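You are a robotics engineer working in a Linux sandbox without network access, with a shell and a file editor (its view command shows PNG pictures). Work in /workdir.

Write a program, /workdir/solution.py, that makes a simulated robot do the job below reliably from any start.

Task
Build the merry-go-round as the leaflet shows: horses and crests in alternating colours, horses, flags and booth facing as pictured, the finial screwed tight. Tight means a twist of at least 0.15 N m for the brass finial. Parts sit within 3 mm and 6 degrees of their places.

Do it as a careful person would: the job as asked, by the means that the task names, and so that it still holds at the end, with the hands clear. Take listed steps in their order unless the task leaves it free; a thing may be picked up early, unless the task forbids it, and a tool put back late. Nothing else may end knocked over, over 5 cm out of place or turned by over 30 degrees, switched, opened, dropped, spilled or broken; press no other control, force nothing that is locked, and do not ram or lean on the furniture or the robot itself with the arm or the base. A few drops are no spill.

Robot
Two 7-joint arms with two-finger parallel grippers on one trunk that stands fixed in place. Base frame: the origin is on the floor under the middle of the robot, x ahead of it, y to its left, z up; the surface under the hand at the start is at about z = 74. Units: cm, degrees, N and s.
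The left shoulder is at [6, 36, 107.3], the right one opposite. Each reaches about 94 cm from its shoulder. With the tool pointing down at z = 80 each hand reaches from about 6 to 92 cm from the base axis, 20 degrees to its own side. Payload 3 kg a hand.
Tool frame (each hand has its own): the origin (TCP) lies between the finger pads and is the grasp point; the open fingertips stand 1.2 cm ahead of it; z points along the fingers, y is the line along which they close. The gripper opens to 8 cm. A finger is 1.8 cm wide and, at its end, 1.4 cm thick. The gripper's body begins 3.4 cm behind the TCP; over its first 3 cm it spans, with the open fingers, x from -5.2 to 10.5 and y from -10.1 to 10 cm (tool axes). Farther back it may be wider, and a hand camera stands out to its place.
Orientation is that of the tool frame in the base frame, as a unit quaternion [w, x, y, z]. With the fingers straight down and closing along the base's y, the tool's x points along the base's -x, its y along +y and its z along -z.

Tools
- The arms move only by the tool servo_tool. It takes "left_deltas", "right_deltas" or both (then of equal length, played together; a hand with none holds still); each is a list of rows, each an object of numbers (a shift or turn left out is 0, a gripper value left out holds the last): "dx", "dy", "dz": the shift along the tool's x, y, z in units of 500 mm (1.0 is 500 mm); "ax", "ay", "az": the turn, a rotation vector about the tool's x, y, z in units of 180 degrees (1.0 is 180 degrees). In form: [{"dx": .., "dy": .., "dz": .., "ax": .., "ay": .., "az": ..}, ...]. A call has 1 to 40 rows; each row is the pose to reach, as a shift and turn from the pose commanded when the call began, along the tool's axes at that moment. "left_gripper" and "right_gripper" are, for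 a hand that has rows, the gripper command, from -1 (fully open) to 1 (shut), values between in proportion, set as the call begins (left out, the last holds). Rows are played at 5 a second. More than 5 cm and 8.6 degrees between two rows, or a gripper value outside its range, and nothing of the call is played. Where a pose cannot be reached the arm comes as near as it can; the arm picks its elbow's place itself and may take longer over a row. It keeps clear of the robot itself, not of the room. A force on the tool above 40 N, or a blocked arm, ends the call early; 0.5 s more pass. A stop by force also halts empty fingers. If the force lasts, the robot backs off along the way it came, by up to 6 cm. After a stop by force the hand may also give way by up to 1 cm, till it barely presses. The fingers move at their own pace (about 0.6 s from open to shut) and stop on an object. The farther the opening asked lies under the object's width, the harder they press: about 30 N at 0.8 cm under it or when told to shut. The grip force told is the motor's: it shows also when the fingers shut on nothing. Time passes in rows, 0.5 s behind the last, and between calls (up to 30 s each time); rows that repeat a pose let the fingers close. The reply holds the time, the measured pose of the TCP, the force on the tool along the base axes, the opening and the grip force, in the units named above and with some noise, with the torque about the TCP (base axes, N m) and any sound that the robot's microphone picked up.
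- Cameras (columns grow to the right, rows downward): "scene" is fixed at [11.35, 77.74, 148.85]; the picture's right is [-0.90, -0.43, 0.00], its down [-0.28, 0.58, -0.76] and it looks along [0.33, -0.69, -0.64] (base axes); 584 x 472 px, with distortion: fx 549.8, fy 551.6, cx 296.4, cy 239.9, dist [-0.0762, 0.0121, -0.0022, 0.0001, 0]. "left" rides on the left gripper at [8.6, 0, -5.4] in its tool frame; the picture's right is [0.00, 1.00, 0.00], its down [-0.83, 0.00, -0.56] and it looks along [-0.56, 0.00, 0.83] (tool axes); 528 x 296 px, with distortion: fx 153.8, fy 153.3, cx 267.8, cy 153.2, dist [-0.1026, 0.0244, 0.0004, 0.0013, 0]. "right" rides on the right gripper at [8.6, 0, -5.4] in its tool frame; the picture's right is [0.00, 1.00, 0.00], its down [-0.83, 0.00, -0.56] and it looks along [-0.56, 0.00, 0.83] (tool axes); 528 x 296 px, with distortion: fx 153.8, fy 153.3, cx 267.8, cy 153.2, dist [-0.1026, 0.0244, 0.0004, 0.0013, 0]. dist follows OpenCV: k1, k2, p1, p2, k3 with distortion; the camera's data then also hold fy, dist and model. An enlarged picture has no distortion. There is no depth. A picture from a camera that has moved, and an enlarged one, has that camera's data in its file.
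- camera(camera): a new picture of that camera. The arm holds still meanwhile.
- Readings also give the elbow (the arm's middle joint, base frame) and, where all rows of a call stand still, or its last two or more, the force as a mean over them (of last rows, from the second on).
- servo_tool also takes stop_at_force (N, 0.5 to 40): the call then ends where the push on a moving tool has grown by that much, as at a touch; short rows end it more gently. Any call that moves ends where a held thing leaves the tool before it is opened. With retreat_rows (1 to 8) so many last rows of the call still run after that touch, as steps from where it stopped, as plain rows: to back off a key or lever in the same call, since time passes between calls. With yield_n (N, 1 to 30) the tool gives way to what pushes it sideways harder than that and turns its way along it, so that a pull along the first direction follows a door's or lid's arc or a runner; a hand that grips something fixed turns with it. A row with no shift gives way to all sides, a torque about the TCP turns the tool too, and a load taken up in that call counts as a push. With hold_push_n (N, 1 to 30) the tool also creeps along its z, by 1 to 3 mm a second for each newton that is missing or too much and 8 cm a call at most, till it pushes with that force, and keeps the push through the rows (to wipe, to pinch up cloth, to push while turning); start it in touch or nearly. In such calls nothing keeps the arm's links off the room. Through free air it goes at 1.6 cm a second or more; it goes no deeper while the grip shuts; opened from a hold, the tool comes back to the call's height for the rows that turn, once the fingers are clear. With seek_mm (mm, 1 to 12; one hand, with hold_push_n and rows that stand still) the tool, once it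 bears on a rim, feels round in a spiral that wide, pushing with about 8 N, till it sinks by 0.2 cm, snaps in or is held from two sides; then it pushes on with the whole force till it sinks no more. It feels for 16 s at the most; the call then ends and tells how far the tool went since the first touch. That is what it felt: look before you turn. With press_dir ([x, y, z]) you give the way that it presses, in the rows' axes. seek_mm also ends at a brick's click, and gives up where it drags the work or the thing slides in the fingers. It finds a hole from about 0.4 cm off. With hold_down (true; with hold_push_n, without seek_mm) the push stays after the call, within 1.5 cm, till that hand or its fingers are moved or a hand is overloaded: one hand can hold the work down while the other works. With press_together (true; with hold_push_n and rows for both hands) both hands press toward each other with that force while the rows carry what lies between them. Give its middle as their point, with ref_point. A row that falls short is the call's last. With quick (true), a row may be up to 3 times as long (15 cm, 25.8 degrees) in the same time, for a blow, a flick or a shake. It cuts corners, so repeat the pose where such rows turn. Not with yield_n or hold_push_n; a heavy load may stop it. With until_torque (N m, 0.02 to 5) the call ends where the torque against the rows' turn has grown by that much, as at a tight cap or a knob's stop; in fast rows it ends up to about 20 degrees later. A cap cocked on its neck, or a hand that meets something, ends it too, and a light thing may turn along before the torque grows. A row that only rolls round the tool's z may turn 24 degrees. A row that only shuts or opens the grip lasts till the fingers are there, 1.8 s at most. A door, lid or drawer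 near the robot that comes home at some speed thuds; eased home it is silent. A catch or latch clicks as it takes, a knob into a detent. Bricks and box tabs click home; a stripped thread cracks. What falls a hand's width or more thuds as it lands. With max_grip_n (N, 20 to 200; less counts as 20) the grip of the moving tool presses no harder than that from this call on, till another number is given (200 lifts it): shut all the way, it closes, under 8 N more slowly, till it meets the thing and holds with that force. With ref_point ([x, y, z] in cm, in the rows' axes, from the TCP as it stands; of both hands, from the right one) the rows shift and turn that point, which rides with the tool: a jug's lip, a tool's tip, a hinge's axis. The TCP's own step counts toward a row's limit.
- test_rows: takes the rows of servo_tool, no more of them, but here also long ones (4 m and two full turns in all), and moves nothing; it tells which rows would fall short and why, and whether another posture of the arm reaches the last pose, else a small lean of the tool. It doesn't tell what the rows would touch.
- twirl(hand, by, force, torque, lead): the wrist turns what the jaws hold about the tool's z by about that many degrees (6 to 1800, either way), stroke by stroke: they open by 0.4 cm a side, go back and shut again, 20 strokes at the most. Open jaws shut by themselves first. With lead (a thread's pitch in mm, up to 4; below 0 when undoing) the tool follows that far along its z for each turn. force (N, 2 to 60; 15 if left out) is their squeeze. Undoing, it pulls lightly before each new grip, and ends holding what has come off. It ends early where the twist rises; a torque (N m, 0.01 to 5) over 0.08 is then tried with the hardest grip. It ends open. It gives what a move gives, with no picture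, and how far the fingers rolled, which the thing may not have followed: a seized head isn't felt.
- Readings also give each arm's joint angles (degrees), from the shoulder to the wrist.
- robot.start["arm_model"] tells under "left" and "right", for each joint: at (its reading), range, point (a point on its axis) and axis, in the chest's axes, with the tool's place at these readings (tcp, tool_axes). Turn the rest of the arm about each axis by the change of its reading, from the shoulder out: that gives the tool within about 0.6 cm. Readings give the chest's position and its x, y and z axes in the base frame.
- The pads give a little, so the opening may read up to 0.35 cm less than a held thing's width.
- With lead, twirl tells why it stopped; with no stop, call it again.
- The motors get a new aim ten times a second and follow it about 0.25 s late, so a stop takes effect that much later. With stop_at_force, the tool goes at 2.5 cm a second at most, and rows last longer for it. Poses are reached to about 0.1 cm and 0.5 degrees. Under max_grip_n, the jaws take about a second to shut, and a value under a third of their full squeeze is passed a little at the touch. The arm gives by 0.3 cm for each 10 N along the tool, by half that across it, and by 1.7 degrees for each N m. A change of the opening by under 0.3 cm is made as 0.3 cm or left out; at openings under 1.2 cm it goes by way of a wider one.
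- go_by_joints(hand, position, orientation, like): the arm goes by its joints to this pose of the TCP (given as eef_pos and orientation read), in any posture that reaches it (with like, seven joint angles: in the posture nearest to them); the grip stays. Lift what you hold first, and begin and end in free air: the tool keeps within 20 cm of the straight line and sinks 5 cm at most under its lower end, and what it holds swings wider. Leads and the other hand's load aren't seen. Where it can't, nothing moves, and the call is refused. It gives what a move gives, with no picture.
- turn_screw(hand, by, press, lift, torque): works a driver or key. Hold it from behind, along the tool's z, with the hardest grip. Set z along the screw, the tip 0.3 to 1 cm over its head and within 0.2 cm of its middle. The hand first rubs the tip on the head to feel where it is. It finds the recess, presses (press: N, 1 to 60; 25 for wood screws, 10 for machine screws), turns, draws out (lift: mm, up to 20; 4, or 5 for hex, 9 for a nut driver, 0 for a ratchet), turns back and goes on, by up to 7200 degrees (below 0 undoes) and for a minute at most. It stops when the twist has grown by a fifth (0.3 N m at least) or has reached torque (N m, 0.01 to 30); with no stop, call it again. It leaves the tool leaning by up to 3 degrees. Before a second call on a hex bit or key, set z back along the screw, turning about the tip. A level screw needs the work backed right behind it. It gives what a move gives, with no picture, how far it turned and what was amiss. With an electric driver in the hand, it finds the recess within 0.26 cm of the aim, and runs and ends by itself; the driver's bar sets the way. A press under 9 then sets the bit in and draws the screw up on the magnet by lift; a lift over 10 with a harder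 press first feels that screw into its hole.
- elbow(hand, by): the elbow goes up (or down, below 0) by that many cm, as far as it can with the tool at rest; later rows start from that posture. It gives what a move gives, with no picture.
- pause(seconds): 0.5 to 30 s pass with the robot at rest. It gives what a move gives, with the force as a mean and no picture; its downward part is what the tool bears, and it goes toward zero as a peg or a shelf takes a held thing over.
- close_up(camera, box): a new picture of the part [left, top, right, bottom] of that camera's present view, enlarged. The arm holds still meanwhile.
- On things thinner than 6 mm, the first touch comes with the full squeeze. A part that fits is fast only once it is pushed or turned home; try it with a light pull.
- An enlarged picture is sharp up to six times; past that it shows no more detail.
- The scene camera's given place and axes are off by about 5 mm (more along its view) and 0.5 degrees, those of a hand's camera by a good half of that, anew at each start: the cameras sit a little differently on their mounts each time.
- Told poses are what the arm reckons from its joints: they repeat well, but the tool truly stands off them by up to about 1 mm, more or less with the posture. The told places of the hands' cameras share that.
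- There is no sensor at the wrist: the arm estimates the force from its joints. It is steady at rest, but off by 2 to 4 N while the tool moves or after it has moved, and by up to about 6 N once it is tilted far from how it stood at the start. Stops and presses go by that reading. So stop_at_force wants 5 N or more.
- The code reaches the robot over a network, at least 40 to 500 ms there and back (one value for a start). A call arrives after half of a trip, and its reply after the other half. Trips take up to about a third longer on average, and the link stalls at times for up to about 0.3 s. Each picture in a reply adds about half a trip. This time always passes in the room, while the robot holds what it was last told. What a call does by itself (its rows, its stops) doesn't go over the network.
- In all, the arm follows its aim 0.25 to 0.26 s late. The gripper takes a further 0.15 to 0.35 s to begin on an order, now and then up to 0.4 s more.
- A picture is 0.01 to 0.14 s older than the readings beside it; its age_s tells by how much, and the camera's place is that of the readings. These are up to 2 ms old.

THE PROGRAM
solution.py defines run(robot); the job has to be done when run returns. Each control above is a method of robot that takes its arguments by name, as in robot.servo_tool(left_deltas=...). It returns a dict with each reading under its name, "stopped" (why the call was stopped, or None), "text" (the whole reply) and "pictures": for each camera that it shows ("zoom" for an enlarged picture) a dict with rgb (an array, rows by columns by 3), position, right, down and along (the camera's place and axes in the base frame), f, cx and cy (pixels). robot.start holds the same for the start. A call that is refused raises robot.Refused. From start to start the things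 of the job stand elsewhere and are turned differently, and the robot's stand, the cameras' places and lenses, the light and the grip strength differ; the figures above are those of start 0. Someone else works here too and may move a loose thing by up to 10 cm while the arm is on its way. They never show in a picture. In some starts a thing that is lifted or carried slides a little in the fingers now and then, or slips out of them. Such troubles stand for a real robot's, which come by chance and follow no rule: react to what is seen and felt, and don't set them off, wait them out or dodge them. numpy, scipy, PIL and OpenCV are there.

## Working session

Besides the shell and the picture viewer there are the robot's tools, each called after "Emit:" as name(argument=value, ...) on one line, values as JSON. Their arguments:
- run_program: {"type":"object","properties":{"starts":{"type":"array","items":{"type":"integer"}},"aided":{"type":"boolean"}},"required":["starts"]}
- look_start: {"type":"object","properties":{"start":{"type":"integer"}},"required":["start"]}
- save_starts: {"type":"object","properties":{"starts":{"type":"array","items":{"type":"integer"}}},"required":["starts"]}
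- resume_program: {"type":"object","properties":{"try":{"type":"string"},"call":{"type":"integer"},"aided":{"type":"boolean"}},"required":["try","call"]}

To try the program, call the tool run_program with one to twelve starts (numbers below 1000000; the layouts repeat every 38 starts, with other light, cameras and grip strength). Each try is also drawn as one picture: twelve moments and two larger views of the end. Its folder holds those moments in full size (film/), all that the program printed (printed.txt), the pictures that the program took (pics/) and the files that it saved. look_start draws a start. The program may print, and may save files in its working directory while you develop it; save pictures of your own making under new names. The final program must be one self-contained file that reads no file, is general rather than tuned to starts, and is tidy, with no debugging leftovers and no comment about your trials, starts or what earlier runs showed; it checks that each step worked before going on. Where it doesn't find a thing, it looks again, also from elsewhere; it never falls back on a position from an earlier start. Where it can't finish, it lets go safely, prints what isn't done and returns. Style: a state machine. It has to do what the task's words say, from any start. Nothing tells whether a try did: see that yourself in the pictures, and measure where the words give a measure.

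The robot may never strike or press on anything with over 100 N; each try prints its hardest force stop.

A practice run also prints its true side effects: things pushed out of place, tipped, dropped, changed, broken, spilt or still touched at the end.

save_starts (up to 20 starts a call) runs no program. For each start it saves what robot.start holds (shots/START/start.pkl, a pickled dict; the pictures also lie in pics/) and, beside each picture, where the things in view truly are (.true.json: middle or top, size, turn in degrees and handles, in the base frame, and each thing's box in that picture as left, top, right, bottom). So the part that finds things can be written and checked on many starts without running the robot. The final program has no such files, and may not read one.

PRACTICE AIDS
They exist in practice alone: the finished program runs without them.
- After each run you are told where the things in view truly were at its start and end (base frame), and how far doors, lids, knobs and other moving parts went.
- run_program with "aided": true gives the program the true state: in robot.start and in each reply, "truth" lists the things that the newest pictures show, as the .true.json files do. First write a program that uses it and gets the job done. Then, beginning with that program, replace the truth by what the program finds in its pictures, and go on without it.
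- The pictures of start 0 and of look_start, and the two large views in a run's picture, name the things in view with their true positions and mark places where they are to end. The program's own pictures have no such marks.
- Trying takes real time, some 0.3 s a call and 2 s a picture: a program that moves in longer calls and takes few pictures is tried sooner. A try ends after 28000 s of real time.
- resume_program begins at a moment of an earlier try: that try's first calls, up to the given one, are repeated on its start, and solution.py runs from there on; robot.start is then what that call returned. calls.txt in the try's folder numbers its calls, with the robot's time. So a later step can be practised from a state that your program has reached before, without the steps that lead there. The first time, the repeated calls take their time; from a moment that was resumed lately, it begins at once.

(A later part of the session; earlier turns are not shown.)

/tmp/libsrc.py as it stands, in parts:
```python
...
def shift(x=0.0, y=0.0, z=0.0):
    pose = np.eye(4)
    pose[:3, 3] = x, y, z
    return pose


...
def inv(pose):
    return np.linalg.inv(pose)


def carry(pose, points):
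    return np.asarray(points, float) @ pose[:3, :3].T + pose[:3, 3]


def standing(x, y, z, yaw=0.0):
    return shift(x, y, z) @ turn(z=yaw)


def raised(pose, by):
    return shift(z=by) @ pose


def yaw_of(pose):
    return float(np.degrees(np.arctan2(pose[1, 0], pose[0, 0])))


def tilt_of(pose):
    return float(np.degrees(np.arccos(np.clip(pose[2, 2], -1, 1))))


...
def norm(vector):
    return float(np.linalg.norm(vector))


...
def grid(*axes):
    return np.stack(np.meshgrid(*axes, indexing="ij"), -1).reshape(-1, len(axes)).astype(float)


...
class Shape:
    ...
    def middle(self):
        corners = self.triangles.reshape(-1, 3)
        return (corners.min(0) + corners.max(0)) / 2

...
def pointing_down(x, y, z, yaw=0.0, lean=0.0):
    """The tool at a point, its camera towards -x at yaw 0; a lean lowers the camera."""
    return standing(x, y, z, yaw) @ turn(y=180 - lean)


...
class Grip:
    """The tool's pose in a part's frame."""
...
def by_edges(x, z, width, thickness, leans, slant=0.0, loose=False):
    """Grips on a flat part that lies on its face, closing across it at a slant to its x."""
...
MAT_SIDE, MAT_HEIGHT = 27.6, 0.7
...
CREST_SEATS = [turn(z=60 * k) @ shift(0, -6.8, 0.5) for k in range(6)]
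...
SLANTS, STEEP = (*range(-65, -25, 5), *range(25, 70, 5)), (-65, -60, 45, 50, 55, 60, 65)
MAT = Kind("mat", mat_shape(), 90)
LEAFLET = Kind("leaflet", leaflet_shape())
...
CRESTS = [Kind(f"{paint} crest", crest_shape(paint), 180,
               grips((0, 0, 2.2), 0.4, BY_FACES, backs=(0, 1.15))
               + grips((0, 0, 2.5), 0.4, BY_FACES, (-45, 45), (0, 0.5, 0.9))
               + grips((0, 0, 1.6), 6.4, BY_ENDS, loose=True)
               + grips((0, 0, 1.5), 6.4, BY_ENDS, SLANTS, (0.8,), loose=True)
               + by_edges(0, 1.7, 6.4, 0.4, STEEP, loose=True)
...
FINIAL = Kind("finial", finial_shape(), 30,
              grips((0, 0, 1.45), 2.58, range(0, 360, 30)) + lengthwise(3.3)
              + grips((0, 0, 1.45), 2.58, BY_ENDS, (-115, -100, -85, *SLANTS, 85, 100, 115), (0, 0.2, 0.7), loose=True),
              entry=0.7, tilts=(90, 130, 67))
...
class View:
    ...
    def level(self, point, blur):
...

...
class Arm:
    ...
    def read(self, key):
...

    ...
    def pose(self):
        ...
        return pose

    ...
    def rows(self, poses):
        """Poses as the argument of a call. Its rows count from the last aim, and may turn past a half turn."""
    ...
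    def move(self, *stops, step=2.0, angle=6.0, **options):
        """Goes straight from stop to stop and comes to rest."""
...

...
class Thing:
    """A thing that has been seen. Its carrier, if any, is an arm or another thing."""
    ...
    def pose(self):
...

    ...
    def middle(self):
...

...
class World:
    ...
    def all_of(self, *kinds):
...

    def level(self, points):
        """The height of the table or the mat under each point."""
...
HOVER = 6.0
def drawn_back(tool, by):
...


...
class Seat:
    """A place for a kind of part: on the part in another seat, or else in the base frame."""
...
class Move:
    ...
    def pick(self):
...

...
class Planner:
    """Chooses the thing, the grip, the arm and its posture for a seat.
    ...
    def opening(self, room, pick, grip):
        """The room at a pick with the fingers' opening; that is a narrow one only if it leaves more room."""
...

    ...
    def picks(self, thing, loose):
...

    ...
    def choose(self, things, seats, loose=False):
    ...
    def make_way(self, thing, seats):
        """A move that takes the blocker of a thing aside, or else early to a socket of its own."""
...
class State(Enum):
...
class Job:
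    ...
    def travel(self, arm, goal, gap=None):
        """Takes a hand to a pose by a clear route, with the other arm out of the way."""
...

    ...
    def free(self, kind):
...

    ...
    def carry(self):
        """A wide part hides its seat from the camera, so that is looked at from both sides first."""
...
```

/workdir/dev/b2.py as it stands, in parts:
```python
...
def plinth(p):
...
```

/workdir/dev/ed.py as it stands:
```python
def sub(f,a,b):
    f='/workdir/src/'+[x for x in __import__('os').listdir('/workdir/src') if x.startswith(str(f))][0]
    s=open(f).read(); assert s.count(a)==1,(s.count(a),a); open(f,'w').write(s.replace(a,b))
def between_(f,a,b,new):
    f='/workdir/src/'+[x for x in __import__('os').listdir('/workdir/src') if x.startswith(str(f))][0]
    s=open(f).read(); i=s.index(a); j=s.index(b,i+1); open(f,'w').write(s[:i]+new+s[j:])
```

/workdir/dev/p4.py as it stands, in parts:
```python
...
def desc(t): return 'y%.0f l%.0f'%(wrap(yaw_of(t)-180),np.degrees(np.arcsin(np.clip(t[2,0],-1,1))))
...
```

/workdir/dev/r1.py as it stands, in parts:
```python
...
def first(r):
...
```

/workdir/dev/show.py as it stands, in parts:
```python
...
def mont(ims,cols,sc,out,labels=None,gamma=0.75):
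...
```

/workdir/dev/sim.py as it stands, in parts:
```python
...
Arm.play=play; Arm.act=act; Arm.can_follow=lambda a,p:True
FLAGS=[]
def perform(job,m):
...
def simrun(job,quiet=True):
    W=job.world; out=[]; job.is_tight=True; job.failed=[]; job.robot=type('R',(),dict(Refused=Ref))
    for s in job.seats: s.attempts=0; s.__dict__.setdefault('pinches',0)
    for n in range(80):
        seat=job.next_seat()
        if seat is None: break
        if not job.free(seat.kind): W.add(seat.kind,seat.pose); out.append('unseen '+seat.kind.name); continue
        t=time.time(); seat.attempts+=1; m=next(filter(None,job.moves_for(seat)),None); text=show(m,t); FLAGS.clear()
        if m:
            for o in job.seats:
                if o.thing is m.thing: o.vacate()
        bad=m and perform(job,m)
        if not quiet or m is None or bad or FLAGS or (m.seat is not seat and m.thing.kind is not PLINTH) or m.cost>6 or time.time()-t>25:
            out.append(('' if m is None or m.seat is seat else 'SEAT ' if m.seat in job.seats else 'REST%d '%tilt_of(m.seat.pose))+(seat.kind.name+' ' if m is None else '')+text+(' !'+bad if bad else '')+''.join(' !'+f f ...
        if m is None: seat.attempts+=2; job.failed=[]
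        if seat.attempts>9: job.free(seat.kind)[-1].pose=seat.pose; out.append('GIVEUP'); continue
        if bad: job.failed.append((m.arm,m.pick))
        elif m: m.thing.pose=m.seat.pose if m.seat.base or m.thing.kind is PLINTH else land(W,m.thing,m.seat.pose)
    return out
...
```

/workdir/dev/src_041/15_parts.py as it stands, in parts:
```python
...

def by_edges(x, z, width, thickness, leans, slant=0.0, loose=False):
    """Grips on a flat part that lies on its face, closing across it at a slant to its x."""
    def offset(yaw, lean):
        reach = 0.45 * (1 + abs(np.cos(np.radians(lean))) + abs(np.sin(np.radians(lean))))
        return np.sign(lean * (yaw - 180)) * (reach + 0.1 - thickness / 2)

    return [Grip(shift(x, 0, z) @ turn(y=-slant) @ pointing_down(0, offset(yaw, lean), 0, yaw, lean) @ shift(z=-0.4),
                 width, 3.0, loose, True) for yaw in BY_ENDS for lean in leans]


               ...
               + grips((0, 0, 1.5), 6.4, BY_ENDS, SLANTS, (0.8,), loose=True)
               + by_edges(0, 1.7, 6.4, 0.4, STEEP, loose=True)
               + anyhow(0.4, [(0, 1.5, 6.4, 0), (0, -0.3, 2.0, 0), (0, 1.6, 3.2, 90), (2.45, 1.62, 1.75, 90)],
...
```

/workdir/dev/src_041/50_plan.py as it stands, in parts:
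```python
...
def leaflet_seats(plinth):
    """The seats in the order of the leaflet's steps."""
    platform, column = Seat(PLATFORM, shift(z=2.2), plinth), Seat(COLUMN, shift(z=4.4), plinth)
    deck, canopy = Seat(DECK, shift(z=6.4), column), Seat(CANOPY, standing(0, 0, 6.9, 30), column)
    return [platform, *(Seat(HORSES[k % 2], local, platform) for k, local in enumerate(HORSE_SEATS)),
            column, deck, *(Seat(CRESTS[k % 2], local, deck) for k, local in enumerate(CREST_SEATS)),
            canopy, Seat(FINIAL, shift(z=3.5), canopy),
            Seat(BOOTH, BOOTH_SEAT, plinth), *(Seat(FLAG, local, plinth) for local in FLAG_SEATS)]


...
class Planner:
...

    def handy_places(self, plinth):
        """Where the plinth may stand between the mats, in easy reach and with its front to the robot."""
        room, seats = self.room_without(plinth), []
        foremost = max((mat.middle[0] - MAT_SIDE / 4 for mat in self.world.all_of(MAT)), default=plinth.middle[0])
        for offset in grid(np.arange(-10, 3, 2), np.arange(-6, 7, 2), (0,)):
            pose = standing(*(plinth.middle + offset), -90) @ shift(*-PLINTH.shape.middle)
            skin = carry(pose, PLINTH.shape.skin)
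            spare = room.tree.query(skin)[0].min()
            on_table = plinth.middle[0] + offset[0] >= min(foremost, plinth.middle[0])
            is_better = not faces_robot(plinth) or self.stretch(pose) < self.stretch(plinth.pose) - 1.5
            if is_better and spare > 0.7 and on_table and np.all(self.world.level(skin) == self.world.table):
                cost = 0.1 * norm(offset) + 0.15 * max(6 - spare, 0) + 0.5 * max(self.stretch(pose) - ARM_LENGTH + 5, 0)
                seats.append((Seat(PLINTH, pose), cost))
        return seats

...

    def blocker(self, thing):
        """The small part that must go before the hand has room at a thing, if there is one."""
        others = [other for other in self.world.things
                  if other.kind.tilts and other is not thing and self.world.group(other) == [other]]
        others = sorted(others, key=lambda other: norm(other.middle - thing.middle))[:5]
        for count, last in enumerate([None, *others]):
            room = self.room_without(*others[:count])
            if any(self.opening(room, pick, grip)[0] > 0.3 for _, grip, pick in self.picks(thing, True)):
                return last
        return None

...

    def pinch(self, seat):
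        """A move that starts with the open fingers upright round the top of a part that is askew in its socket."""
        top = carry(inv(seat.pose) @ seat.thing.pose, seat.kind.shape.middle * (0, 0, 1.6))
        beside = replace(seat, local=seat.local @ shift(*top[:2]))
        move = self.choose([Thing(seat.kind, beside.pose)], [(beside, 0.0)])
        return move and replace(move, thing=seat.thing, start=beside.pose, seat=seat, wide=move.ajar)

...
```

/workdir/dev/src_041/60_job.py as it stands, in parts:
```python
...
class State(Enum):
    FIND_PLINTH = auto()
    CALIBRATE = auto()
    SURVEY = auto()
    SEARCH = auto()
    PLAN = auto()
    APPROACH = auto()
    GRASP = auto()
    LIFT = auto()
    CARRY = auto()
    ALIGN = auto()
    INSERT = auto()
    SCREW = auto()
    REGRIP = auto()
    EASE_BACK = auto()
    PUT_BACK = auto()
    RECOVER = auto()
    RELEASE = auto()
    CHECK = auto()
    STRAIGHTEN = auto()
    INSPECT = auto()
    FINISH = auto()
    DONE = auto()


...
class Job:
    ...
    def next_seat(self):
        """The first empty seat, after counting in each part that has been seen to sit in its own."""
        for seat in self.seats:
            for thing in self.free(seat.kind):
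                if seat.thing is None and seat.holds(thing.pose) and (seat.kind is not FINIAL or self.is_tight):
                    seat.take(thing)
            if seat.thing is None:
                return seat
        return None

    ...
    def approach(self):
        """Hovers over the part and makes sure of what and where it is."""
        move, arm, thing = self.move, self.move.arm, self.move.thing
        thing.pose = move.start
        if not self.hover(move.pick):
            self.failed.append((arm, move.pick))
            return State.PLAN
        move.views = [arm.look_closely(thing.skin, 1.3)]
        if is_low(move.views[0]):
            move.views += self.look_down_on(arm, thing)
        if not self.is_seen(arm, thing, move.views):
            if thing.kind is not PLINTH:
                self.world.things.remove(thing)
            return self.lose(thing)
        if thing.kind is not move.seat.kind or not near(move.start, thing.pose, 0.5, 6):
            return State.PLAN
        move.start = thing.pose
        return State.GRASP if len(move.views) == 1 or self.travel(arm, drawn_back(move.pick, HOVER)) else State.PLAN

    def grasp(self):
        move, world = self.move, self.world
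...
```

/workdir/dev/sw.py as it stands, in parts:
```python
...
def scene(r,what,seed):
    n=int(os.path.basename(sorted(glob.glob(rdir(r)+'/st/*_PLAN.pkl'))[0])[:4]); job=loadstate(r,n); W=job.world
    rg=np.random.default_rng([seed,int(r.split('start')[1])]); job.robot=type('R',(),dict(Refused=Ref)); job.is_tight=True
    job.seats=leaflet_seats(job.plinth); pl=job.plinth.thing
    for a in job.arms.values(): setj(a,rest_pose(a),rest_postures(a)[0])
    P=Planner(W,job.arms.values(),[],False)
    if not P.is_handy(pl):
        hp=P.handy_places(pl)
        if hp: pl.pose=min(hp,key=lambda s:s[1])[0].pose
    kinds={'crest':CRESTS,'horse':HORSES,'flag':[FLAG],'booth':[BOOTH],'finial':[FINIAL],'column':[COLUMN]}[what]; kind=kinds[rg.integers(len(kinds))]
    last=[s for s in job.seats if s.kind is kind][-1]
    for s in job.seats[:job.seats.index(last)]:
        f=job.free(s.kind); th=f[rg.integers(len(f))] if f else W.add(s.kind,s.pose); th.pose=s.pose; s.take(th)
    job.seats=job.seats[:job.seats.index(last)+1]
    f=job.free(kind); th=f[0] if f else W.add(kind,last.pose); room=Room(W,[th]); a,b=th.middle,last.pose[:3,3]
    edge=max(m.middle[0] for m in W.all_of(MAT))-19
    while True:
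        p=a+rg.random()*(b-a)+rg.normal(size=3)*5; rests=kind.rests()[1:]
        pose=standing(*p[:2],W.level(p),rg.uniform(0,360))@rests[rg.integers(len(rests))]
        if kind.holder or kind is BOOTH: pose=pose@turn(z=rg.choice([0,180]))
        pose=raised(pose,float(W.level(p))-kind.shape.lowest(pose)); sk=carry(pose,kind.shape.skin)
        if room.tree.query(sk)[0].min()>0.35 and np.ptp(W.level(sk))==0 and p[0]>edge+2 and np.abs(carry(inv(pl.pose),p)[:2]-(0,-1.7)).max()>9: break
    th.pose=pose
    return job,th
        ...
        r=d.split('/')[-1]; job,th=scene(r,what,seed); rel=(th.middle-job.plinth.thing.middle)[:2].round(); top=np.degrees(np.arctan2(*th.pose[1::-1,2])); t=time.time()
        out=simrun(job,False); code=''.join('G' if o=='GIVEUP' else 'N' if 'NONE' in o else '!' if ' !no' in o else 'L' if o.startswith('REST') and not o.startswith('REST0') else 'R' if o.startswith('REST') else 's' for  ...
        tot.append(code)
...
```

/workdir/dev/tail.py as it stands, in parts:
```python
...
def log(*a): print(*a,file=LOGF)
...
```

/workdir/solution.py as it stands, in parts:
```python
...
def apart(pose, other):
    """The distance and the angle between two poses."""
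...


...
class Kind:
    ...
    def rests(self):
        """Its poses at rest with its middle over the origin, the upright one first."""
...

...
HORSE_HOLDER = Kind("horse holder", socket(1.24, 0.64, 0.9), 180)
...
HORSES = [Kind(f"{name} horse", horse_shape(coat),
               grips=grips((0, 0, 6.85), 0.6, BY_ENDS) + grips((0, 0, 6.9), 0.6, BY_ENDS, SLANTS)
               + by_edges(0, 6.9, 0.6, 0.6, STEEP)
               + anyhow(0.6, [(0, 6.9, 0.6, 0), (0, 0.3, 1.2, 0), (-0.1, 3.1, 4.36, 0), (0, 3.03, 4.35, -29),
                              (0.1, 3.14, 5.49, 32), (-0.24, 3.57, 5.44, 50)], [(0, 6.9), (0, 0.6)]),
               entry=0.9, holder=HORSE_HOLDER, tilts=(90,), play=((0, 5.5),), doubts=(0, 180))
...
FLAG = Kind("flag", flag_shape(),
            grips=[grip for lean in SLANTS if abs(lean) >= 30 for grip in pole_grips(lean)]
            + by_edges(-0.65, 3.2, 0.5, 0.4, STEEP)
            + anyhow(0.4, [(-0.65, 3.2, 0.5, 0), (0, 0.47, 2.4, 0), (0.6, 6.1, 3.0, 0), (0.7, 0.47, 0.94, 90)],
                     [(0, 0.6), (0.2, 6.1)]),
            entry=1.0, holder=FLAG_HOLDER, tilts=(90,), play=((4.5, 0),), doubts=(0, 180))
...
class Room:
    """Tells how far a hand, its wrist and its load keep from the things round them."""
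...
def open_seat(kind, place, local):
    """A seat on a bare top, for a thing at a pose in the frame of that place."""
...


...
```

```bash
cd /workdir/dev && python - <<'E'
from ed import *
sub(15,"by_edges(0, 1.7, 6.4, 0.4, STEEP, loose=True)","by_edges(0, 1.7, 6.4, 0.4, STEEP)")
sub(50,'''    """The seats in the order of the leaflet's steps."""''','''    """The seats in the order of the leaflet's steps. The crests end at the front, which a leaning hand can reach."""''')
sub(50,"*(Seat(CRESTS[k % 2], local, deck) for k, local in enumerate(CREST_SEATS)),","*(Seat(CRESTS[k % 2], CREST_SEATS[k], deck) for k in (3, 4, 2, 5, 0, 1)),")
sub(60,'''        move.start = thing.pose
        return State.GRASP''','''        move.start = thing.pose
        if thing.kind.holder and tilt_of(thing.pose) < 10 and abs(move.pick[2, 1]) > 0.02:
            move.start = standing(*thing.pose[:3, 3], yaw_of(thing.pose))    # held cocked, it would stick in its socket
        return State.GRASP''')
E
(timeout 560 python sw.py crest 1 041 > /tmp/a.txt 2>&1 &) ; timeout 560 python sw.py crest 1 042 > /tmp/b.txt 2>&1; sleep 5; cat /tmp/a.txt /tmp/b.txt | cut -c1-200
```

```text
crest Ls s Ls s s s s s s s Ls Ls
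042227 plinth [60.  4.] rel [ -6. -11.] top -63 LNNNG 26s
crest s s s Ls Ls s s Ls Ls s LLs LNNNG
```

```bash
cd /workdir/dev && cat > swa.sh <<'E'
#!/bin/bash
# swa.sh "kinds" "seeds": both cores
for g in 041 042; do ( for k in $1; do for s in $2; do python sw.py $k $s $g | sed "s/^0/$k $s 0/"; done; done > /tmp/sw_$g.txt 2>&1 ) & done; wait
cat /tmp/sw_041.txt /tmp/sw_042.txt | cut -c1-170
E
chmod +x swa.sh; ./swa.sh "crest horse flag" "2 3"
```

```text
crest 2 041219 plinth [60.  3.] rel [ 14. -13.] top -173 NNNNG 25s
crest Ls s s s s s NNNNG Ls s s s s
crest s Ls Ls s s s Ls s Ls L!s s s
horse Ls Ls Rs Rs s Rs s LRs LRs LRs s LRs
horse 3 041216 plinth [53.  3.] rel [22. 13.] top -88 NNNNG 21s
horse Rs Ls s NNNNG Rs Rs s Rs LRs s s s
flag Rs s Rs Rs s LRs s s s s Rs s
flag Rs Rs Ls Ls s s LRs Rs Rs s s s
crest 2 042193 plinth [55.  2.] rel [  2. -11.] top -112 NNNNG 25s
crest 2 042227 plinth [60.  4.] rel [ 10. -11.] top -47 LNNNG 20s
crest s Ls s NNNNG s Ls s Ls s Ls Ls LNNNG
crest 3 042190 plinth [49. -8.] rel [  4. -11.] top -72 NNNNG 24s
crest 3 042192 plinth [67.  0.] rel [20. -7.] top 17 NNNNG 4s
crest 3 042226 plinth [67.  4.] rel [13. -6.] top -14 LNNNG 13s
crest NNNNG Ls NNNNG Ls Ls Ls Ls Ls s s LNNNG LLs
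horse 2 042226 plinth [67.  4.] rel [11. 16.] top -60 LLRs 15s
horse Rs LRs s Rs Rs s Rs s Rs s LLRs LLs
horse 3 042227 plinth [60.  4.] rel [ 2. 14.] top -60 LLRs 9s
horse s Rs s LRs Rs LRs s Rs Rs s RLs LLRs
flag Rs Rs LRs s s LRs s Rs s s Rs s
flag s s s Rs LRs Ls Ls Rs s s s s
```

```bash
cd /workdir/dev && cat > u5.py <<'E'
from sw import *
import cv2
from p4 import desc
ims=[]
for a in sys.argv[1:]:
    what,seed,r=a.split(':'); job,th=scene(r[:3]+'_start'+r[3:],what,int(seed)); W=job.world; c=(th.middle+job.plinth.thing.middle)/2
    im=np.full((420,420,3),255,np.uint8)
    for t in W.things:
        if t.kind is MAT: continue
        s=t.skin; s=s[s[:,2]<W.table+16]; px=(210+(c-s)[:,1::-1]*10).astype(int)
        for (u,v),z in zip(px,s[:,2]): cv2.circle(im,(int(u),int(v)),1,(255,0,0) if t is th else (0,0,200) if z>W.table+4 else (0,160,0),-1)
    ims.append(im)
    P=Planner(W,job.arms.values(),[],True); rows=[]
    for st,g,p in P.picks(th,True):
        sp,gap=P.opening(P.room_without(),p,g); rows.append((round(float(sp),2),desc(p),g.width))
    print(a,len(rows),sorted(set(rows),reverse=True)[:3])
mont(ims,4,1,'/workdir/pics/a.png',sys.argv[1:])
E
python u5.py crest:1:042227 crest:2:041219 crest:2:042193 crest:2:042227 crest:3:042190 crest:3:042192 crest:3:042226 horse:3:041216
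```

```text
crest:1:042227 96 [(-0.19, 'y27 l0', 1.75), (-0.19, 'y27 l-30', 1.75), (-0.19, 'y117 l-30', 6.4)]
crest:2:041219 88 [(0.15, 'y7 l-0', 6.4), (-0.13, 'y-173 l30', 2.0), (-0.14, 'y-173 l25', 6.4)]
crest:2:042193 96 [(-0.19, 'y68 l-30', 6.4), (-0.19, 'y68 l-25', 6.4), (-0.19, 'y158 l-30', 1.75)]
crest:2:042227 80 [(-0.19, 'y133 l-30', 6.4), (-0.19, 'y133 l-25', 6.4), (-0.19, 'y133 l-0', 6.4)]
crest:3:042190 96 [(-0.04, 'y108 l-25', 6.4), (-0.08, 'y108 l-30', 6.4), (-0.11, 'y108 l-25', 6.4)]
crest:3:042192 8 [(-0.07, 'y-163 l30', 6.4), (-0.86, 'y-163 l30', 2.0), (-1.06, 'y17 l-30', 6.4)]
crest:3:042226 16 [(0.14, 'y-104 l30', 1.75), (0.06, 'y76 l-30', 1.75), (-1.28, 'y76 l-30', 3.2)]
horse:3:041216 56 [(-2.02, 'y92 l30', 1.2), (-2.02, 'y92 l-25', 0.6), (-2.02, 'y142 l30', 5.44)]
```

View /workdir/pics/a.png

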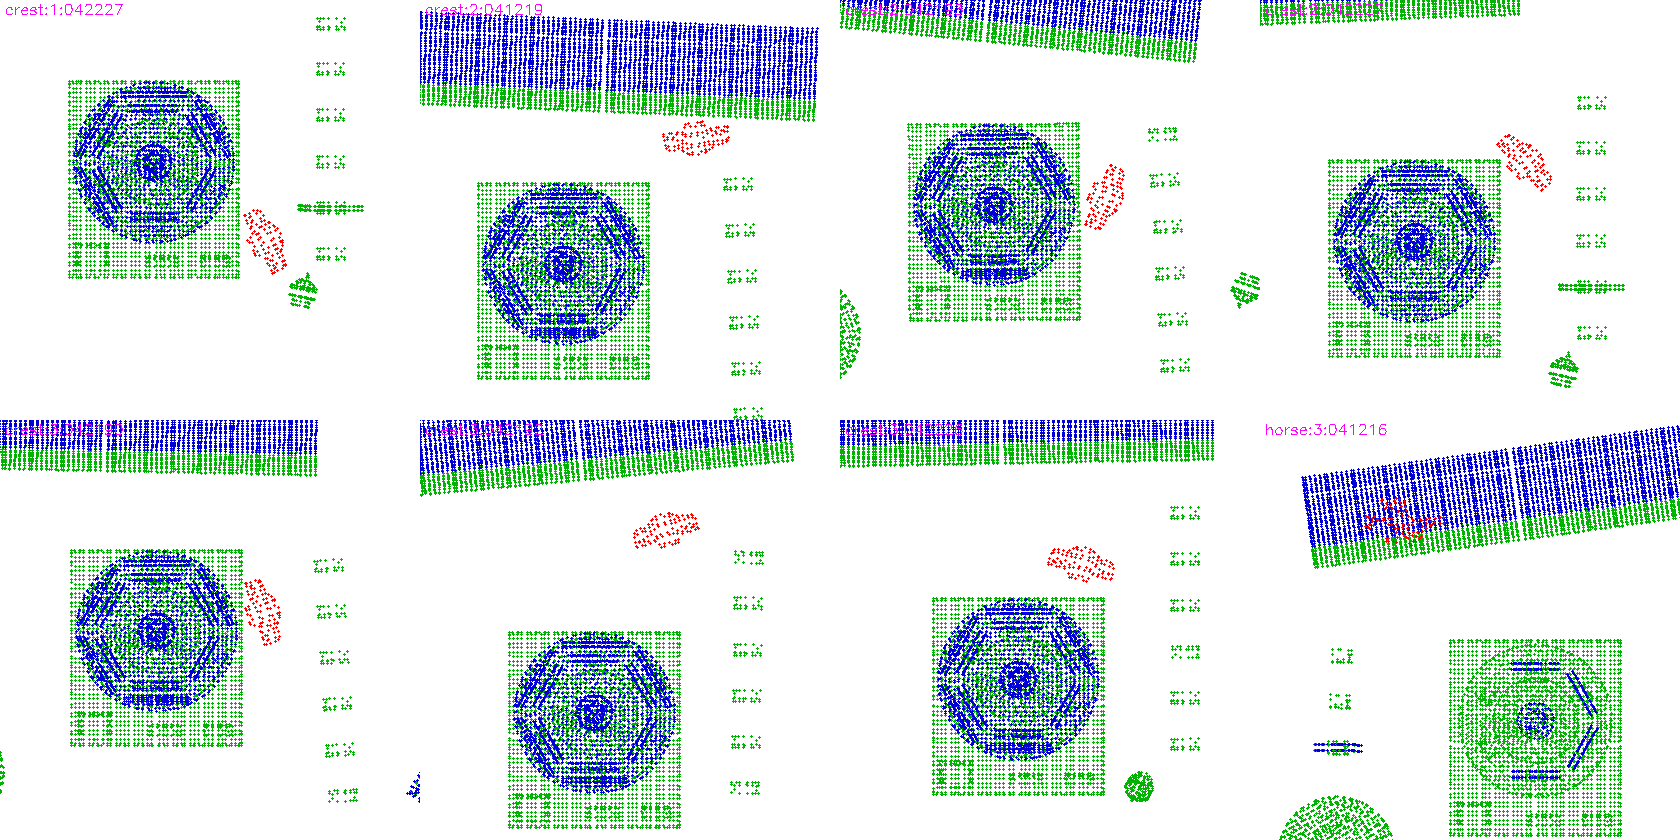

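```bash
cd /workdir/dev && python - <<'E'
from ed import *
sub(15,'''def by_edges(x, z, width, thickness, leans, slant=0.0, loose=False):
    """Grips on a flat part that lies on its face, closing across it at a slant to its x."""
    def offset(yaw, lean):
        reach = 0.45 * (1 + abs(np.cos(np.radians(lean))) + abs(np.sin(np.radians(lean))))
        return np.sign(lean * (yaw - 180)) * (reach + 0.1 - thickness / 2)
''','''def tip_depth(lean):
    """How far the rounded fingertips reach below the pads' middle."""
    return 0.45 * (1 + abs(np.cos(np.radians(lean))) + abs(np.sin(np.radians(lean))))


def touches(pose, spots):
    """Grips of no width, with the fingertips on these spots of a part's upper face."""
    return [Grip(inv(pose) @ pointing_down(x, y, z + tip_depth(lean), yaw, lean) @ shift(z=-0.4), 0.0, abs(lean) / 40, True, True)
            for (x, y, z), yaw, lean in product(spots, range(0, 360, 30), (0, -25, 25))]


def by_edges(x, z, width, thickness, leans, slant=0.0, loose=False):
    """Grips on a flat part that lies on its face, closing across it at a slant to its x."""
    def offset(yaw, lean):
        return np.sign(lean * (yaw - 180)) * (tip_depth(lean) + 0.1 - thickness / 2)
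''')
sub(50,'''    def pinch(self, seat):''','''    def drag(self, thing):
        """A move that draws a flat part over the table into the open, where no finger fits beside it."""
        if not thing.kind.holder or abs(thing.pose[2, 1]) < 0.97:
            return None
        room, skin, seats = self.room_without(thing), thing.skin, []
        spare = min(room.tree.query(skin)[0].min(), 0.6)
        for step in grid(np.arange(-12, 7, 2), np.arange(-12, 13, 2), (0,)):
            way = skin[::3] + np.linspace(0, 1, 13)[1:, None, None] * step
            spares = np.minimum(room.tree.query(way)[0].min(1), 6)
            is_downhill = np.all(np.diff(self.world.level(way), axis=0) <= 0)
            if norm(step) > 2 and spares.min() > spare - 0.2 and is_downhill and self.is_on_table(thing.middle + step):
                seats.append((Seat(thing.kind, shift(*step) @ thing.pose), 0.15 * norm(step) + 0.1 * step[0] - spares[-1]))
        face = carry(thing.pose, thing.kind.shape.dabs)
        face = face[face[:, 2] > face[:, 2].mean()]
        spots = face[[np.linalg.norm(face - thing.middle, axis=1).argmin(), room.tree.query(face)[0].argmax()]]
        stand_in = Thing(replace(thing.kind, period=360, grips=touches(thing.pose, spots)), thing.pose)
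        move = self.choose([stand_in], sorted(seats, key=lambda seat: seat[1])[:6], loose=True)
        return move and replace(move, thing=thing, wide=0.0)

    def pinch(self, seat):''')
sub(50,'''        foremost = max((mat.middle[0] - MAT_SIDE / 4 for mat in self.world.all_of(MAT)), default=plinth.middle[0])
''','')
sub(50,'''            on_table = plinth.middle[0] + offset[0] >= min(foremost, plinth.middle[0])
''','''            on_table = offset[0] >= 0 or self.is_on_table(plinth.middle + offset, 7)
''')
sub(50,'''    def handy_places(self, plinth):''','''    def is_on_table(self, point, margin=0.0):
        """Whether a point lies by a margin behind the mats' front edges, which are near the table's."""
        return point[0] - margin >= max((mat.middle[0] for mat in self.world.all_of(MAT)), default=np.inf) - MAT_SIDE / 2

    def handy_places(self, plinth):''')
sub(60,'''    GRASP = auto()
''','''    GRASP = auto()
    DRAG = auto()
''')
sub(60,'''        for thing in self.free(seat.kind):
            yield planner.make_way(thing, self.seats)
''','''        for thing in self.free(seat.kind):
            yield planner.make_way(thing, self.seats)
            yield planner.drag(thing)
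''')
sub(60,'''        return State.GRASP if len(move.views) == 1 or self.travel(arm, drawn_back(move.pick, HOVER)) else State.PLAN
''','''        if len(move.views) > 1 and not self.travel(arm, drawn_back(move.pick, HOVER)):
            return State.PLAN
        return State.GRASP if move.grip.width else State.DRAG

    def drag(self):
        """Sets the shut fingertips on a flat part and draws it along."""
        move, arm, thing = self.move, self.move.arm, self.move.thing
        is_blocked = arm.move(drawn_back(move.pick, 3), raised(move.pick, 0.3), step=0.3, stop_at_force=8)
        if not is_blocked and arm.move(raised(move.pick, -0.5), step=0.1, stop_at_force=6):
            step = shift(*(move.place - move.pick)[:2, 3])
            arm.move(step @ arm.aim, step=0.3, hold_push_n=7, press_dir=(-arm.aim[2, :3]).tolist())
            thing.pose = step @ thing.pose
        else:
            self.failed.append((arm, move.pick))
        move.seat = Seat(thing.kind, thing.pose)
        arm.move(raised(arm.aim, 0.6), step=0.3)
        return State.RELEASE
''')
E
sed -i 's/    if a.move(m.pick,step=1): return .nopick./&\n    if not m.grip.width: FLAGS.append("drag"); return "nodrag" if a.move(m.place,raised(m.place,0.6),drawn_back(m.place,6)) else None/' sim.py
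python - <<'E'
s=open('/workdir/dev/sw.py').read()
s=s.replace("'!' if ' !no' in o else","'!' if ' !no' in o else 'D' if '!drag' in o else")
s=s.replace("and p[0]>edge+2 and","and p[0]>edge+2 and carry(inv(W.all_of(LEAFLET)[0].pose),p)[1]<0 and")
s=s.replace("tot=[]\n","tot=[]\n",1)
open('/workdir/dev/sw.py','w').write(s)
E
./swa.sh "crest" "1 2 3"
```

```text
crest Ls s Ls s s s s s s s Ls Ls
crest Ls s s s s s Ds Ls s s s s
crest s Ls Ls s s s Ls s Ls L!s s s
crest 1 042227 plinth [60.  4.] rel [ -6. -11.] top -63 LDDDDDDDDDG 86s
crest s s s Ls Ls s s Ls Ls s LLs LDDDDDDDDDG
crest 2 042227 plinth [60.  4.] rel [ 10. -11.] top -47 LDLs 18s
crest s Ls s DDs Ls Ls s Ls s Ls Ls LDLs
crest 3 042192 plinth [67.  0.] rel [20. -7.] top 17 NNNNG 5s
crest 3 042226 plinth [67.  4.] rel [13. -6.] top -14 LDNNNG 15s
crest DDs Ls NNNNG Ls Ls Ls Ls Ls s s LDNNNG LLs
```

```bash
cd /workdir/dev && cat > u6.py <<'E'
from sw import *
import sim
from p4 import desc
_p=sim.perform
def perf(job,m):
    print('  ',m.thing.kind.name,'D' if not m.grip.width else 'w%.1f'%m.grip.width,(m.thing.middle-job.plinth.thing.middle)[:2].round(),'>',(carry(m.seat.pose,m.thing.kind.shape.middle)-job.plinth.thing.middle)[:2].round(),desc(m.pick),m.arm.name[0],'c%.1f'%m.cost); return _p(job,m)
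sim.perform=perf
for a in sys.argv[1:]:
    what,seed,r=a.split(':'); job,th=scene(r[:3]+'_start'+r[3:],what,int(seed)); W=job.world
    print(a); sim.MAXATT=5; simrun(job,False)
E
sed -i 's/if seat.attempts>9:/if seat.attempts>MAXATT:/; s/^FLAGS=\[\]/FLAGS=[]; MAXATT=9/' sim.py; python u6.py crest:1:042227 crest:3:042226 crest:2:042193
```

```text
crest:1:042227
   finial w2.6 [-11. -15.] > [ 10. -30.] y-12 l4 r c2.0
   blue crest D [ -6. -11.] > [ -2. -11.] y60 l-25 r c2.5
   blue crest D [ -2. -11.] > [ -6. -11.] y60 l-25 r c1.8
   blue crest D [ -6. -11.] > [ -2. -11.] y60 l-25 r c2.5
   blue crest D [ -2. -11.] > [ -6. -11.] y60 l-25 r c1.8
   blue crest D [ -6. -11.] > [ -2. -11.] y60 l-25 r c2.5
crest:3:042226
   finial w2.6 [ -9. -12.] > [ 12. -32.] y153 l31 r c6.0
   teal crest D [13. -6.] > [15. -8.] y90 l-25 r c2.3
crest:2:042193
   teal crest D [  2. -11.] > [ -2. -11.] y90 l-25 r c1.7
   teal crest D [ -2. -11.] > [-14. -11.] y90 l-25 r c0.0
   teal crest w6.4 [-14. -11.] > [-2. -6.] y-112 l35 r c5.2
```

```bash
cd /workdir/dev && python - <<'E'
from ed import *
between_(50,'''    def drag(self, thing):''','''    def pinch(self, seat):''','''    def open_spots(self, thing):
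        """Where a flat part can slide to over the table, the most open places first."""
        room, skin, seats = self.room_without(thing), thing.skin[::3], []
        least = min(room.tree.query(skin)[0].min(), 0.6) - 0.3
        for step in grid(np.arange(-16, 9, 2), np.arange(-12, 13, 1.5), (0,)):
            way = skin + np.linspace(0, 1, 17)[:, None, None] * step
            spares = np.minimum(room.tree.query(way)[0].min(1), 5)
            is_downhill = np.all(self.world.level(way) <= self.world.level(thing.middle))
            if norm(step) > 2 and spares.min() > least and is_downhill and self.is_on_table(thing.middle + step):
                seats.append((Seat(thing.kind, shift(*step) @ thing.pose), 0.1 * (norm(step) + step[0]) - spares[-1]))
        return sorted(seats, key=lambda seat: seat[1])

    def drag(self, thing):
        """A move that draws a flat part into the open from where no finger fits beside it."""
        if not thing.kind.holder or abs(thing.pose[2, 1]) < 0.97:
            return None
        room, seats = self.room_without(thing), self.open_spots(thing)
        roomy = list(islice((seat for seat in seats if self.has_room(Thing(thing.kind, seat[0].pose), room)), 4))
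        face = carry(thing.pose, thing.kind.shape.dabs)
        face = face[face[:, 2] > face[:, 2].mean()]
        spots = face[[np.linalg.norm(face - thing.middle, axis=1).argmin(), room.tree.query(face)[0].argmax()]]
        stand_in = Thing(replace(thing.kind, period=360, grips=touches(thing.pose, spots)), thing.pose)
        move = self.choose([stand_in], roomy, loose=True) or self.choose([stand_in], seats[:8], loose=True)
        return move and replace(move, thing=thing, wide=0.0)

''')
sub(50,'''            room = self.room_without(*others[:count])
            if any(self.opening(room, pick, grip)[0] > 0.3 for _, grip, pick in self.picks(thing, True)):
''','''            if self.has_room(thing, self.room_without(*others[:count])):
''')
sub(50,'''    def blocker(self, thing):''','''    def has_room(self, thing, room):
        return any(self.opening(room, pick, grip)[0] > 0.3 for _, grip, pick in self.picks(thing, True))

    def blocker(self, thing):''')
E
python u6.py crest:1:042227 crest:3:042226 crest:2:042193 crest:2:042227 crest:3:042190 crest:3:042192
```

```text
crest:1:042227
   finial w2.6 [-11. -15.] > [ 10. -30.] y-12 l4 r c2.0
   blue crest D [ -6. -11.] > [ -2. -11.] y60 l-25 r c2.3
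   blue crest D [ -2. -11.] > [ -6. -11.] y60 l-25 r c1.6
   blue crest D [ -6. -11.] > [ -2. -11.] y60 l-25 r c2.3
   blue crest D [ -2. -11.] > [ -6. -11.] y60 l-25 r c1.6
   blue crest D [ -6. -11.] > [ -2. -11.] y60 l-25 r c2.3
crest:3:042226
   finial w2.6 [ -9. -12.] > [ 12. -32.] y153 l31 r c6.0
   teal crest D [13. -6.] > [15. -8.] y90 l-25 r c2.2
   teal crest D [15. -8.] > [13. -9.] y90 l-25 r c3.4
   teal crest D [13. -9.] > [15. -8.] y90 l-25 r c1.0
   teal crest D [15. -8.] > [13. -9.] y90 l-25 r c3.4
   teal crest D [13. -9.] > [15. -8.] y90 l-25 r c1.0
crest:2:042193
   teal crest D [  2. -11.] > [-14. -11.] y90 l-25 r c-0.5
   teal crest w6.4 [-14. -11.] > [-2. -6.] y-112 l35 r c5.2
crest:2:042227
   finial w2.6 [-11. -15.] > [ 10. -30.] y-12 l4 r c2.0
   blue crest D [ 10. -11.] > [ 16. -10.] y90 l-0 r c-1.0
   blue crest w2.0 [ 16. -10.] > [13. 38.] y133 l-0 l c6.5
   blue crest w6.4 [13. 38.] > [-5.  0.] y-150 l45 l c5.5
crest:3:042190
   teal crest D [  4. -11.] > [ -6. -12.] y90 l-25 r c0.3
   teal crest w6.4 [ -6. -12.] > [-2. -6.] y-72 l30 r c5.1
crest:3:042192
```

```bash
cd /workdir/dev && cat > u7.py <<'E'
from sw import *
for a in sys.argv[1:]:
    what,seed,r=a.split(':'); job,th=scene(r[:3]+'_start'+r[3:],what,int(seed)); W=job.world; c=job.plinth.thing.middle
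    W.things=[t for t in W.things if t.kind is not FINIAL]
    P=Planner(W,job.arms.values(),[],True)
    print(a,'mats',[((m.middle-c)[:2].round(1),round(yaw_of(m.pose))) for m in W.all_of(MAT)],'yaw',round(yaw_of(job.plinth.thing.pose)))
    print([(s.pose-th.pose)[:2,3].tolist() for s,_ in P.open_spots(th)][:12])
E
python u7.py crest:1:042227 crest:3:042226
```

```text
crest:1:042227 mats [(array([ 3.8, 32.4]), -90), (array([  3.8, -27.4]), 0)] yaw -90
[[4.0, 0.0], [6.0, 0.0], [8.0, 0.0]]
crest:3:042226 mats [(array([ 6.5, 34.4]), 89), (array([  6.5, -26.5]), 0)] yaw -90
[[4.0, 0.0], [4.0, 1.5], [4.0, -1.5], [4.0, 3.0], [4.0, 4.5], [4.0, 6.0], [2.0, 1.5], [2.0, -1.5], [2.0, 3.0], [4.0, 7.5], [2.0, 4.5], [4.0, 9.0]]
```

```bash
cd /workdir/dev && python - <<'E'
from ed import *
sub(50,"is_downhill and self.is_on_table(thing.middle + step):","is_downhill and self.is_on_table(thing.middle + step, -1.5):")
sub(50,"move = self.choose([stand_in], roomy, loose=True) or self.choose([stand_in], seats[:8], loose=True)","move = self.choose([stand_in], roomy or seats[:8], loose=True)")
E
cat > h_drag.py <<'E'
def go(job,state,until=State.PLAN):
    while state is not until:
        log(state.name,'call',job.robot.n); STATE[0]=state.name
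        try: state=getattr(job,state.name.lower())()
        except Dropped: state=State.RECOVER
def hook(job,state):
    go(job,state); W=job.world
    for kind in (CRESTS[0],HORSES[0],FLAG):
        P=Planner(W,job.arms.values(),[],False); pl=job.plinth.thing; side=-1 if kind.holder is not HORSE_HOLDER else 1
        places=[pl.middle*(1,1,0)+(x,side*y,0) for x in (-6,0,6) for y in (13,30,34)]
        seats=[(open_seat(kind,standing(*p[:2],W.level(p),yaw),kind.rests()[1]),3*(W.level(p)>W.table)) for p in places for yaw in (0,90,180,270)]
        seats=[(s,c) for s,c in seats if Room(W).tree.query(carry(s.pose,kind.shape.skin))[0].min()>1 and np.ptp(W.level(carry(s.pose,kind.shape.skin)))==0]
        job.move=P.choose(job.free(kind),seats,True)
        if not job.move: print(kind.name,'no lay'); continue
        th=job.move.thing; go(job,State.APPROACH)
        for k in range(2):
            job.move=Planner(W,job.arms.values(),[],False).drag(th)
            if not job.move: print(kind.name,'no drag',th.middle,tilt_of(th.pose)); break
            m=job.move; p0=th.pose; want=(m.place-m.pick)[:2,3]; go(job,State.APPROACH)
            print(kind.name,'z %.1f'%th.middle[2],'lean %.0f'%(180-tilt_of(m.pick)),'want',want.round(1),'got',(th.pose-p0)[:2,3].round(1),'turned %.0f'%apart(p0,th.pose)[1])
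    return State.DONE
E
cd .. && echo "{'limit':4500,'hook':'/workdir/dev/h_drag.py'}" > dev/cfg.txt && cat src/*.py dev/tail.py > solution.py && python -c "import ast;ast.parse(open('solution.py').read())"
```

```text
(no output)
```

Emit:
run_program(starts=[190,194,227])

```text
start 190: the program ran to its end; ended at 259 s after 112 calls; force stops 1, the hardest at 40 N; side effects: none; picture: runs/043_start190/film.png
truly, at the start (base frame, cm): fairground plinth middle [48.8, -7.7, 76.9], turned 79.0 degrees; round platform middle [58.3, 34.3, 75.8], turned 33.0 degrees; carousel horse middle [43.2, 32.4, 78.6], turned -90.0 degrees; carousel horse middle [38.0, 25.4, 78.6], turned -90.0 degrees; carousel horse middle [60.2, 13.4, 78.6], turned -90.0 degrees; carousel horse middle [38.0, 32.4, 78.6], turned -90.0 degrees; carousel horse middle [55.6, 13.4, 78.6], turned -90.0 degrees; carousel horse middle [51.0, 13.4, 78.6], turned -90.0 degrees; centre column middle [40.2, -35.5, 80.3], turned 8.0 degrees; upper deck middle [57.2, -43.5, 75.5], turned 117.0 degrees; painted crest middle [34.0, -26.3, 76.3], turned -87.0 degrees; painted crest middle [38.6, -26.0, 76.3], turned -87.0 degrees; painted crest middle [47.8, -25.5, 76.3], turned -87.0 degrees; painted crest middle [43.2, -25.7, 76.3], turned -87.0 degrees; painted crest middle [52.4, -25.2, 76.3], turned -87.0 degrees; painted crest middle [57.0, -24.9, 76.3], turned -87.0 degrees
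truly, at the end (base frame, cm): fairground plinth middle [48.8, -7.7, 76.9], turned 79.0 degrees; round platform middle [58.3, 34.3, 75.8], turned 33.0 degrees; carousel horse middle [53.8, 5.3, 74.3], turned -89.0 degrees; carousel horse middle [38.0, 25.4, 78.6], turned -90.0 degrees; carousel horse middle [60.2, 13.4, 78.6], turned -90.0 degrees; carousel horse middle [38.0, 32.4, 78.6], turned -90.0 degrees; carousel horse middle [55.6, 13.4, 78.6], turned -90.0 degrees; carousel horse middle [51.0, 13.4, 78.6], turned -90.0 degrees; centre column middle [40.2, -35.5, 80.3], turned 8.0 degrees; upper deck middle [57.2, -43.5, 75.5], turned 117.0 degrees; painted crest middle [34.0, -26.3, 76.3], turned -87.0 degrees; painted crest middle [38.6, -26.0, 76.3], turned -87.0 degrees; painted crest middle [47.8, -25.5, 76.3], turned -87.0 degrees; painted crest middle [43.2, -25.7, 76.3], turned -87.0 degrees; painted crest middle [52.4, -25.2, 76.3], turned -87.0 degrees; painted crest middle [57.0, -24.9, 76.3], turned -87.0 degrees
blue crest no lay
white horse z 74.2 lean 0 want [4. 0.] got [1.6 0.1] turned 1
white horse z 74.2 lean 0 want [4. 0.] got [ 3.3 -0.1] turned 0
flag no lay
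Not done: platform, white horse, brown horse, white horse, brown horse, white horse, brown horse, column, upper deck, teal crest, blue crest, blue crest, teal crest, blue crest, teal crest, canopy, finial, booth, flag, flag
seated 0 attempts 00000000000000000000 pinches 00000000000000000000 calls 112 real 187 cpu 59 MB 304

start 194: the program ran to its end; ended at 232 s after 112 calls; force stops 0; side effects: none; picture: runs/043_start194/film.png
truly, at the start (base frame, cm): fairground plinth middle [65.0, -9.4, 76.9], turned -97.0 degrees; round platform middle [73.5, 29.9, 75.8], turned -52.0 degrees; carousel horse middle [58.2, 32.4, 78.6], turned -90.0 degrees; carousel horse middle [53.0, 25.4, 78.6], turned -90.0 degrees; carousel horse middle [75.2, 13.5, 78.6], turned -90.0 degrees; carousel horse middle [53.0, 32.4, 78.6], turned -90.0 degrees; carousel horse middle [70.6, 13.5, 78.6], turned -90.0 degrees; carousel horse middle [66.0, 13.5, 78.6], turned -90.0 degrees; centre column middle [49.4, -39.8, 80.3], turned -69.0 degrees; upper deck middle [68.0, -46.3, 75.5], turned -90.0 degrees; painted crest middle [51.1, -31.3, 76.3], turned -90.0 degrees; painted crest middle [55.7, -31.3, 76.3], turned -90.0 degrees; painted crest middle [64.9, -31.3, 76.3], turned -90.0 degrees; painted crest middle [60.3, -31.3, 76.3], turned -90.0 degrees; painted crest middle [69.5, -31.3, 76.3], turned -90.0 degrees; painted crest middle [74.1, -31.3, 76.3], turned -90.0 degrees
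truly, at the end (base frame, cm): fairground plinth middle [65.0, -9.4, 76.9], turned -97.0 degrees; round platform middle [73.5, 29.9, 75.8], turned -52.0 degrees; carousel horse middle [68.7, 3.4, 74.3], turned -90.0 degrees; carousel horse middle [53.0, 25.4, 78.6], turned -90.0 degrees; carousel horse middle [75.2, 13.5, 78.6], turned -90.0 degrees; carousel horse middle [53.0, 32.4, 78.6], turned -90.0 degrees; carousel horse middle [70.6, 13.5, 78.6], turned -90.0 degrees; carousel horse middle [66.0, 13.5, 78.6], turned -90.0 degrees; centre column middle [49.4, -39.8, 80.3], turned -69.0 degrees; upper deck middle [68.0, -46.3, 75.5], turned -90.0 degrees; painted crest middle [51.1, -31.3, 76.3], turned -90.0 degrees; painted crest middle [55.7, -31.3, 76.3], turned -90.0 degrees; painted crest middle [64.9, -31.3, 76.3], turned -90.0 degrees; painted crest middle [60.3, -31.3, 76.3], turned -90.0 degrees; painted crest middle [69.5, -31.3, 76.3], turned -90.0 degrees; painted crest middle [74.1, -31.3, 76.3], turned -90.0 degrees
blue crest no lay
white horse z 74.3 lean 0 want [2.  1.5] got [1.7 1.4] turned 0
white horse z 74.3 lean 0 want [ 2.  -1.5] got [ 2.  -1.4] turned 0
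flag no drag [ 56.4  -51.67  78.31] 0.5239773134073855
Not done: platform, white horse, brown horse, white horse, brown horse, white horse, brown horse, column, upper deck, teal crest, blue crest, blue crest, teal crest, blue crest, teal crest, canopy, finial, booth, flag, flag
seated 0 attempts 00000000000000000000 pinches 00000000000000000000 calls 112 real 181 cpu 59 MB 305

start 227: the program ran to its end; ended at 251 s after 127 calls; force stops 1, the hardest at 40 N; side effects: none; picture: runs/043_start227/film.png
truly, at the start (base frame, cm): fairground plinth middle [64.0, 6.4, 76.9], turned -107.0 degrees; round platform middle [71.6, 49.5, 75.8], turned 48.0 degrees; carousel horse middle [58.2, 47.4, 78.6], turned -90.0 degrees; carousel horse middle [53.0, 40.4, 78.6], turned -90.0 degrees; carousel horse middle [75.2, 28.4, 78.6], turned -90.0 degrees; carousel horse middle [53.0, 47.4, 78.6], turned -90.0 degrees; carousel horse middle [70.6, 28.4, 78.6], turned -90.0 degrees; carousel horse middle [66.0, 28.4, 78.6], turned -90.0 degrees; centre column middle [50.7, -21.7, 80.3], turned 21.0 degrees; upper deck middle [76.0, -31.3, 75.5], turned 75.0 degrees; painted crest middle [52.5, -13.2, 76.3], turned -90.0 degrees; painted crest middle [57.1, -13.2, 76.3], turned -90.0 degrees; painted crest middle [66.3, -13.2, 76.3], turned -90.0 degrees; painted crest middle [61.7, -13.2, 76.3], turned -90.0 degrees; painted crest middle [70.9, -13.2, 76.3], turned -90.0 degrees; painted crest middle [75.5, -13.2, 76.3], turned -90.0 degrees
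truly, at the end (base frame, cm): fairground plinth middle [64.0, 6.4, 76.9], turned -107.0 degrees; round platform middle [71.8, 49.4, 75.8], turned 48.0 degrees; carousel horse middle [64.9, 19.4, 74.3], turned -90.0 degrees; carousel horse middle [53.0, 40.4, 78.6], turned -90.0 degrees; carousel horse middle [75.2, 28.4, 78.6], turned -90.0 degrees; carousel horse middle [53.0, 47.4, 78.6], turned -90.0 degrees; carousel horse middle [70.6, 28.4, 78.6], turned -90.0 degrees; carousel horse middle [66.0, 28.4, 78.6], turned -90.0 degrees; centre column middle [50.7, -21.7, 80.3], turned 21.0 degrees; upper deck middle [76.0, -31.3, 75.5], turned 75.0 degrees; painted crest middle [52.5, -13.2, 76.3], turned -90.0 degrees; painted crest middle [57.1, -13.2, 76.3], turned -90.0 degrees; painted crest middle [66.3, -13.2, 76.3], turned -90.0 degrees; painted crest middle [61.7, -13.2, 76.3], turned -90.0 degrees; painted crest middle [70.9, -13.2, 76.3], turned -90.0 degrees; painted crest middle [75.5, -13.2, 76.3], turned -90.0 degrees
blue crest no lay
white horse z 74.2 lean 0 want [8. 0.] got [ 8. -0.] turned 1
CRASH ^^
    return umr_minimum(a, axis, None, out, keepdims, initial, where)
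ValueError: zero-size array to reduction operation minimum which has no identity

Not done: platform, white horse, brown horse, white horse, brown horse, white horse, brown horse, column, upper deck, teal crest, blue crest, blue crest, teal crest, blue crest, teal crest, canopy, finial, booth, flag, flag
seated 0 attempts 00000000000000000000 pinches 00000000000000000000 calls 127 real 239 cpu 110 MB 306
```

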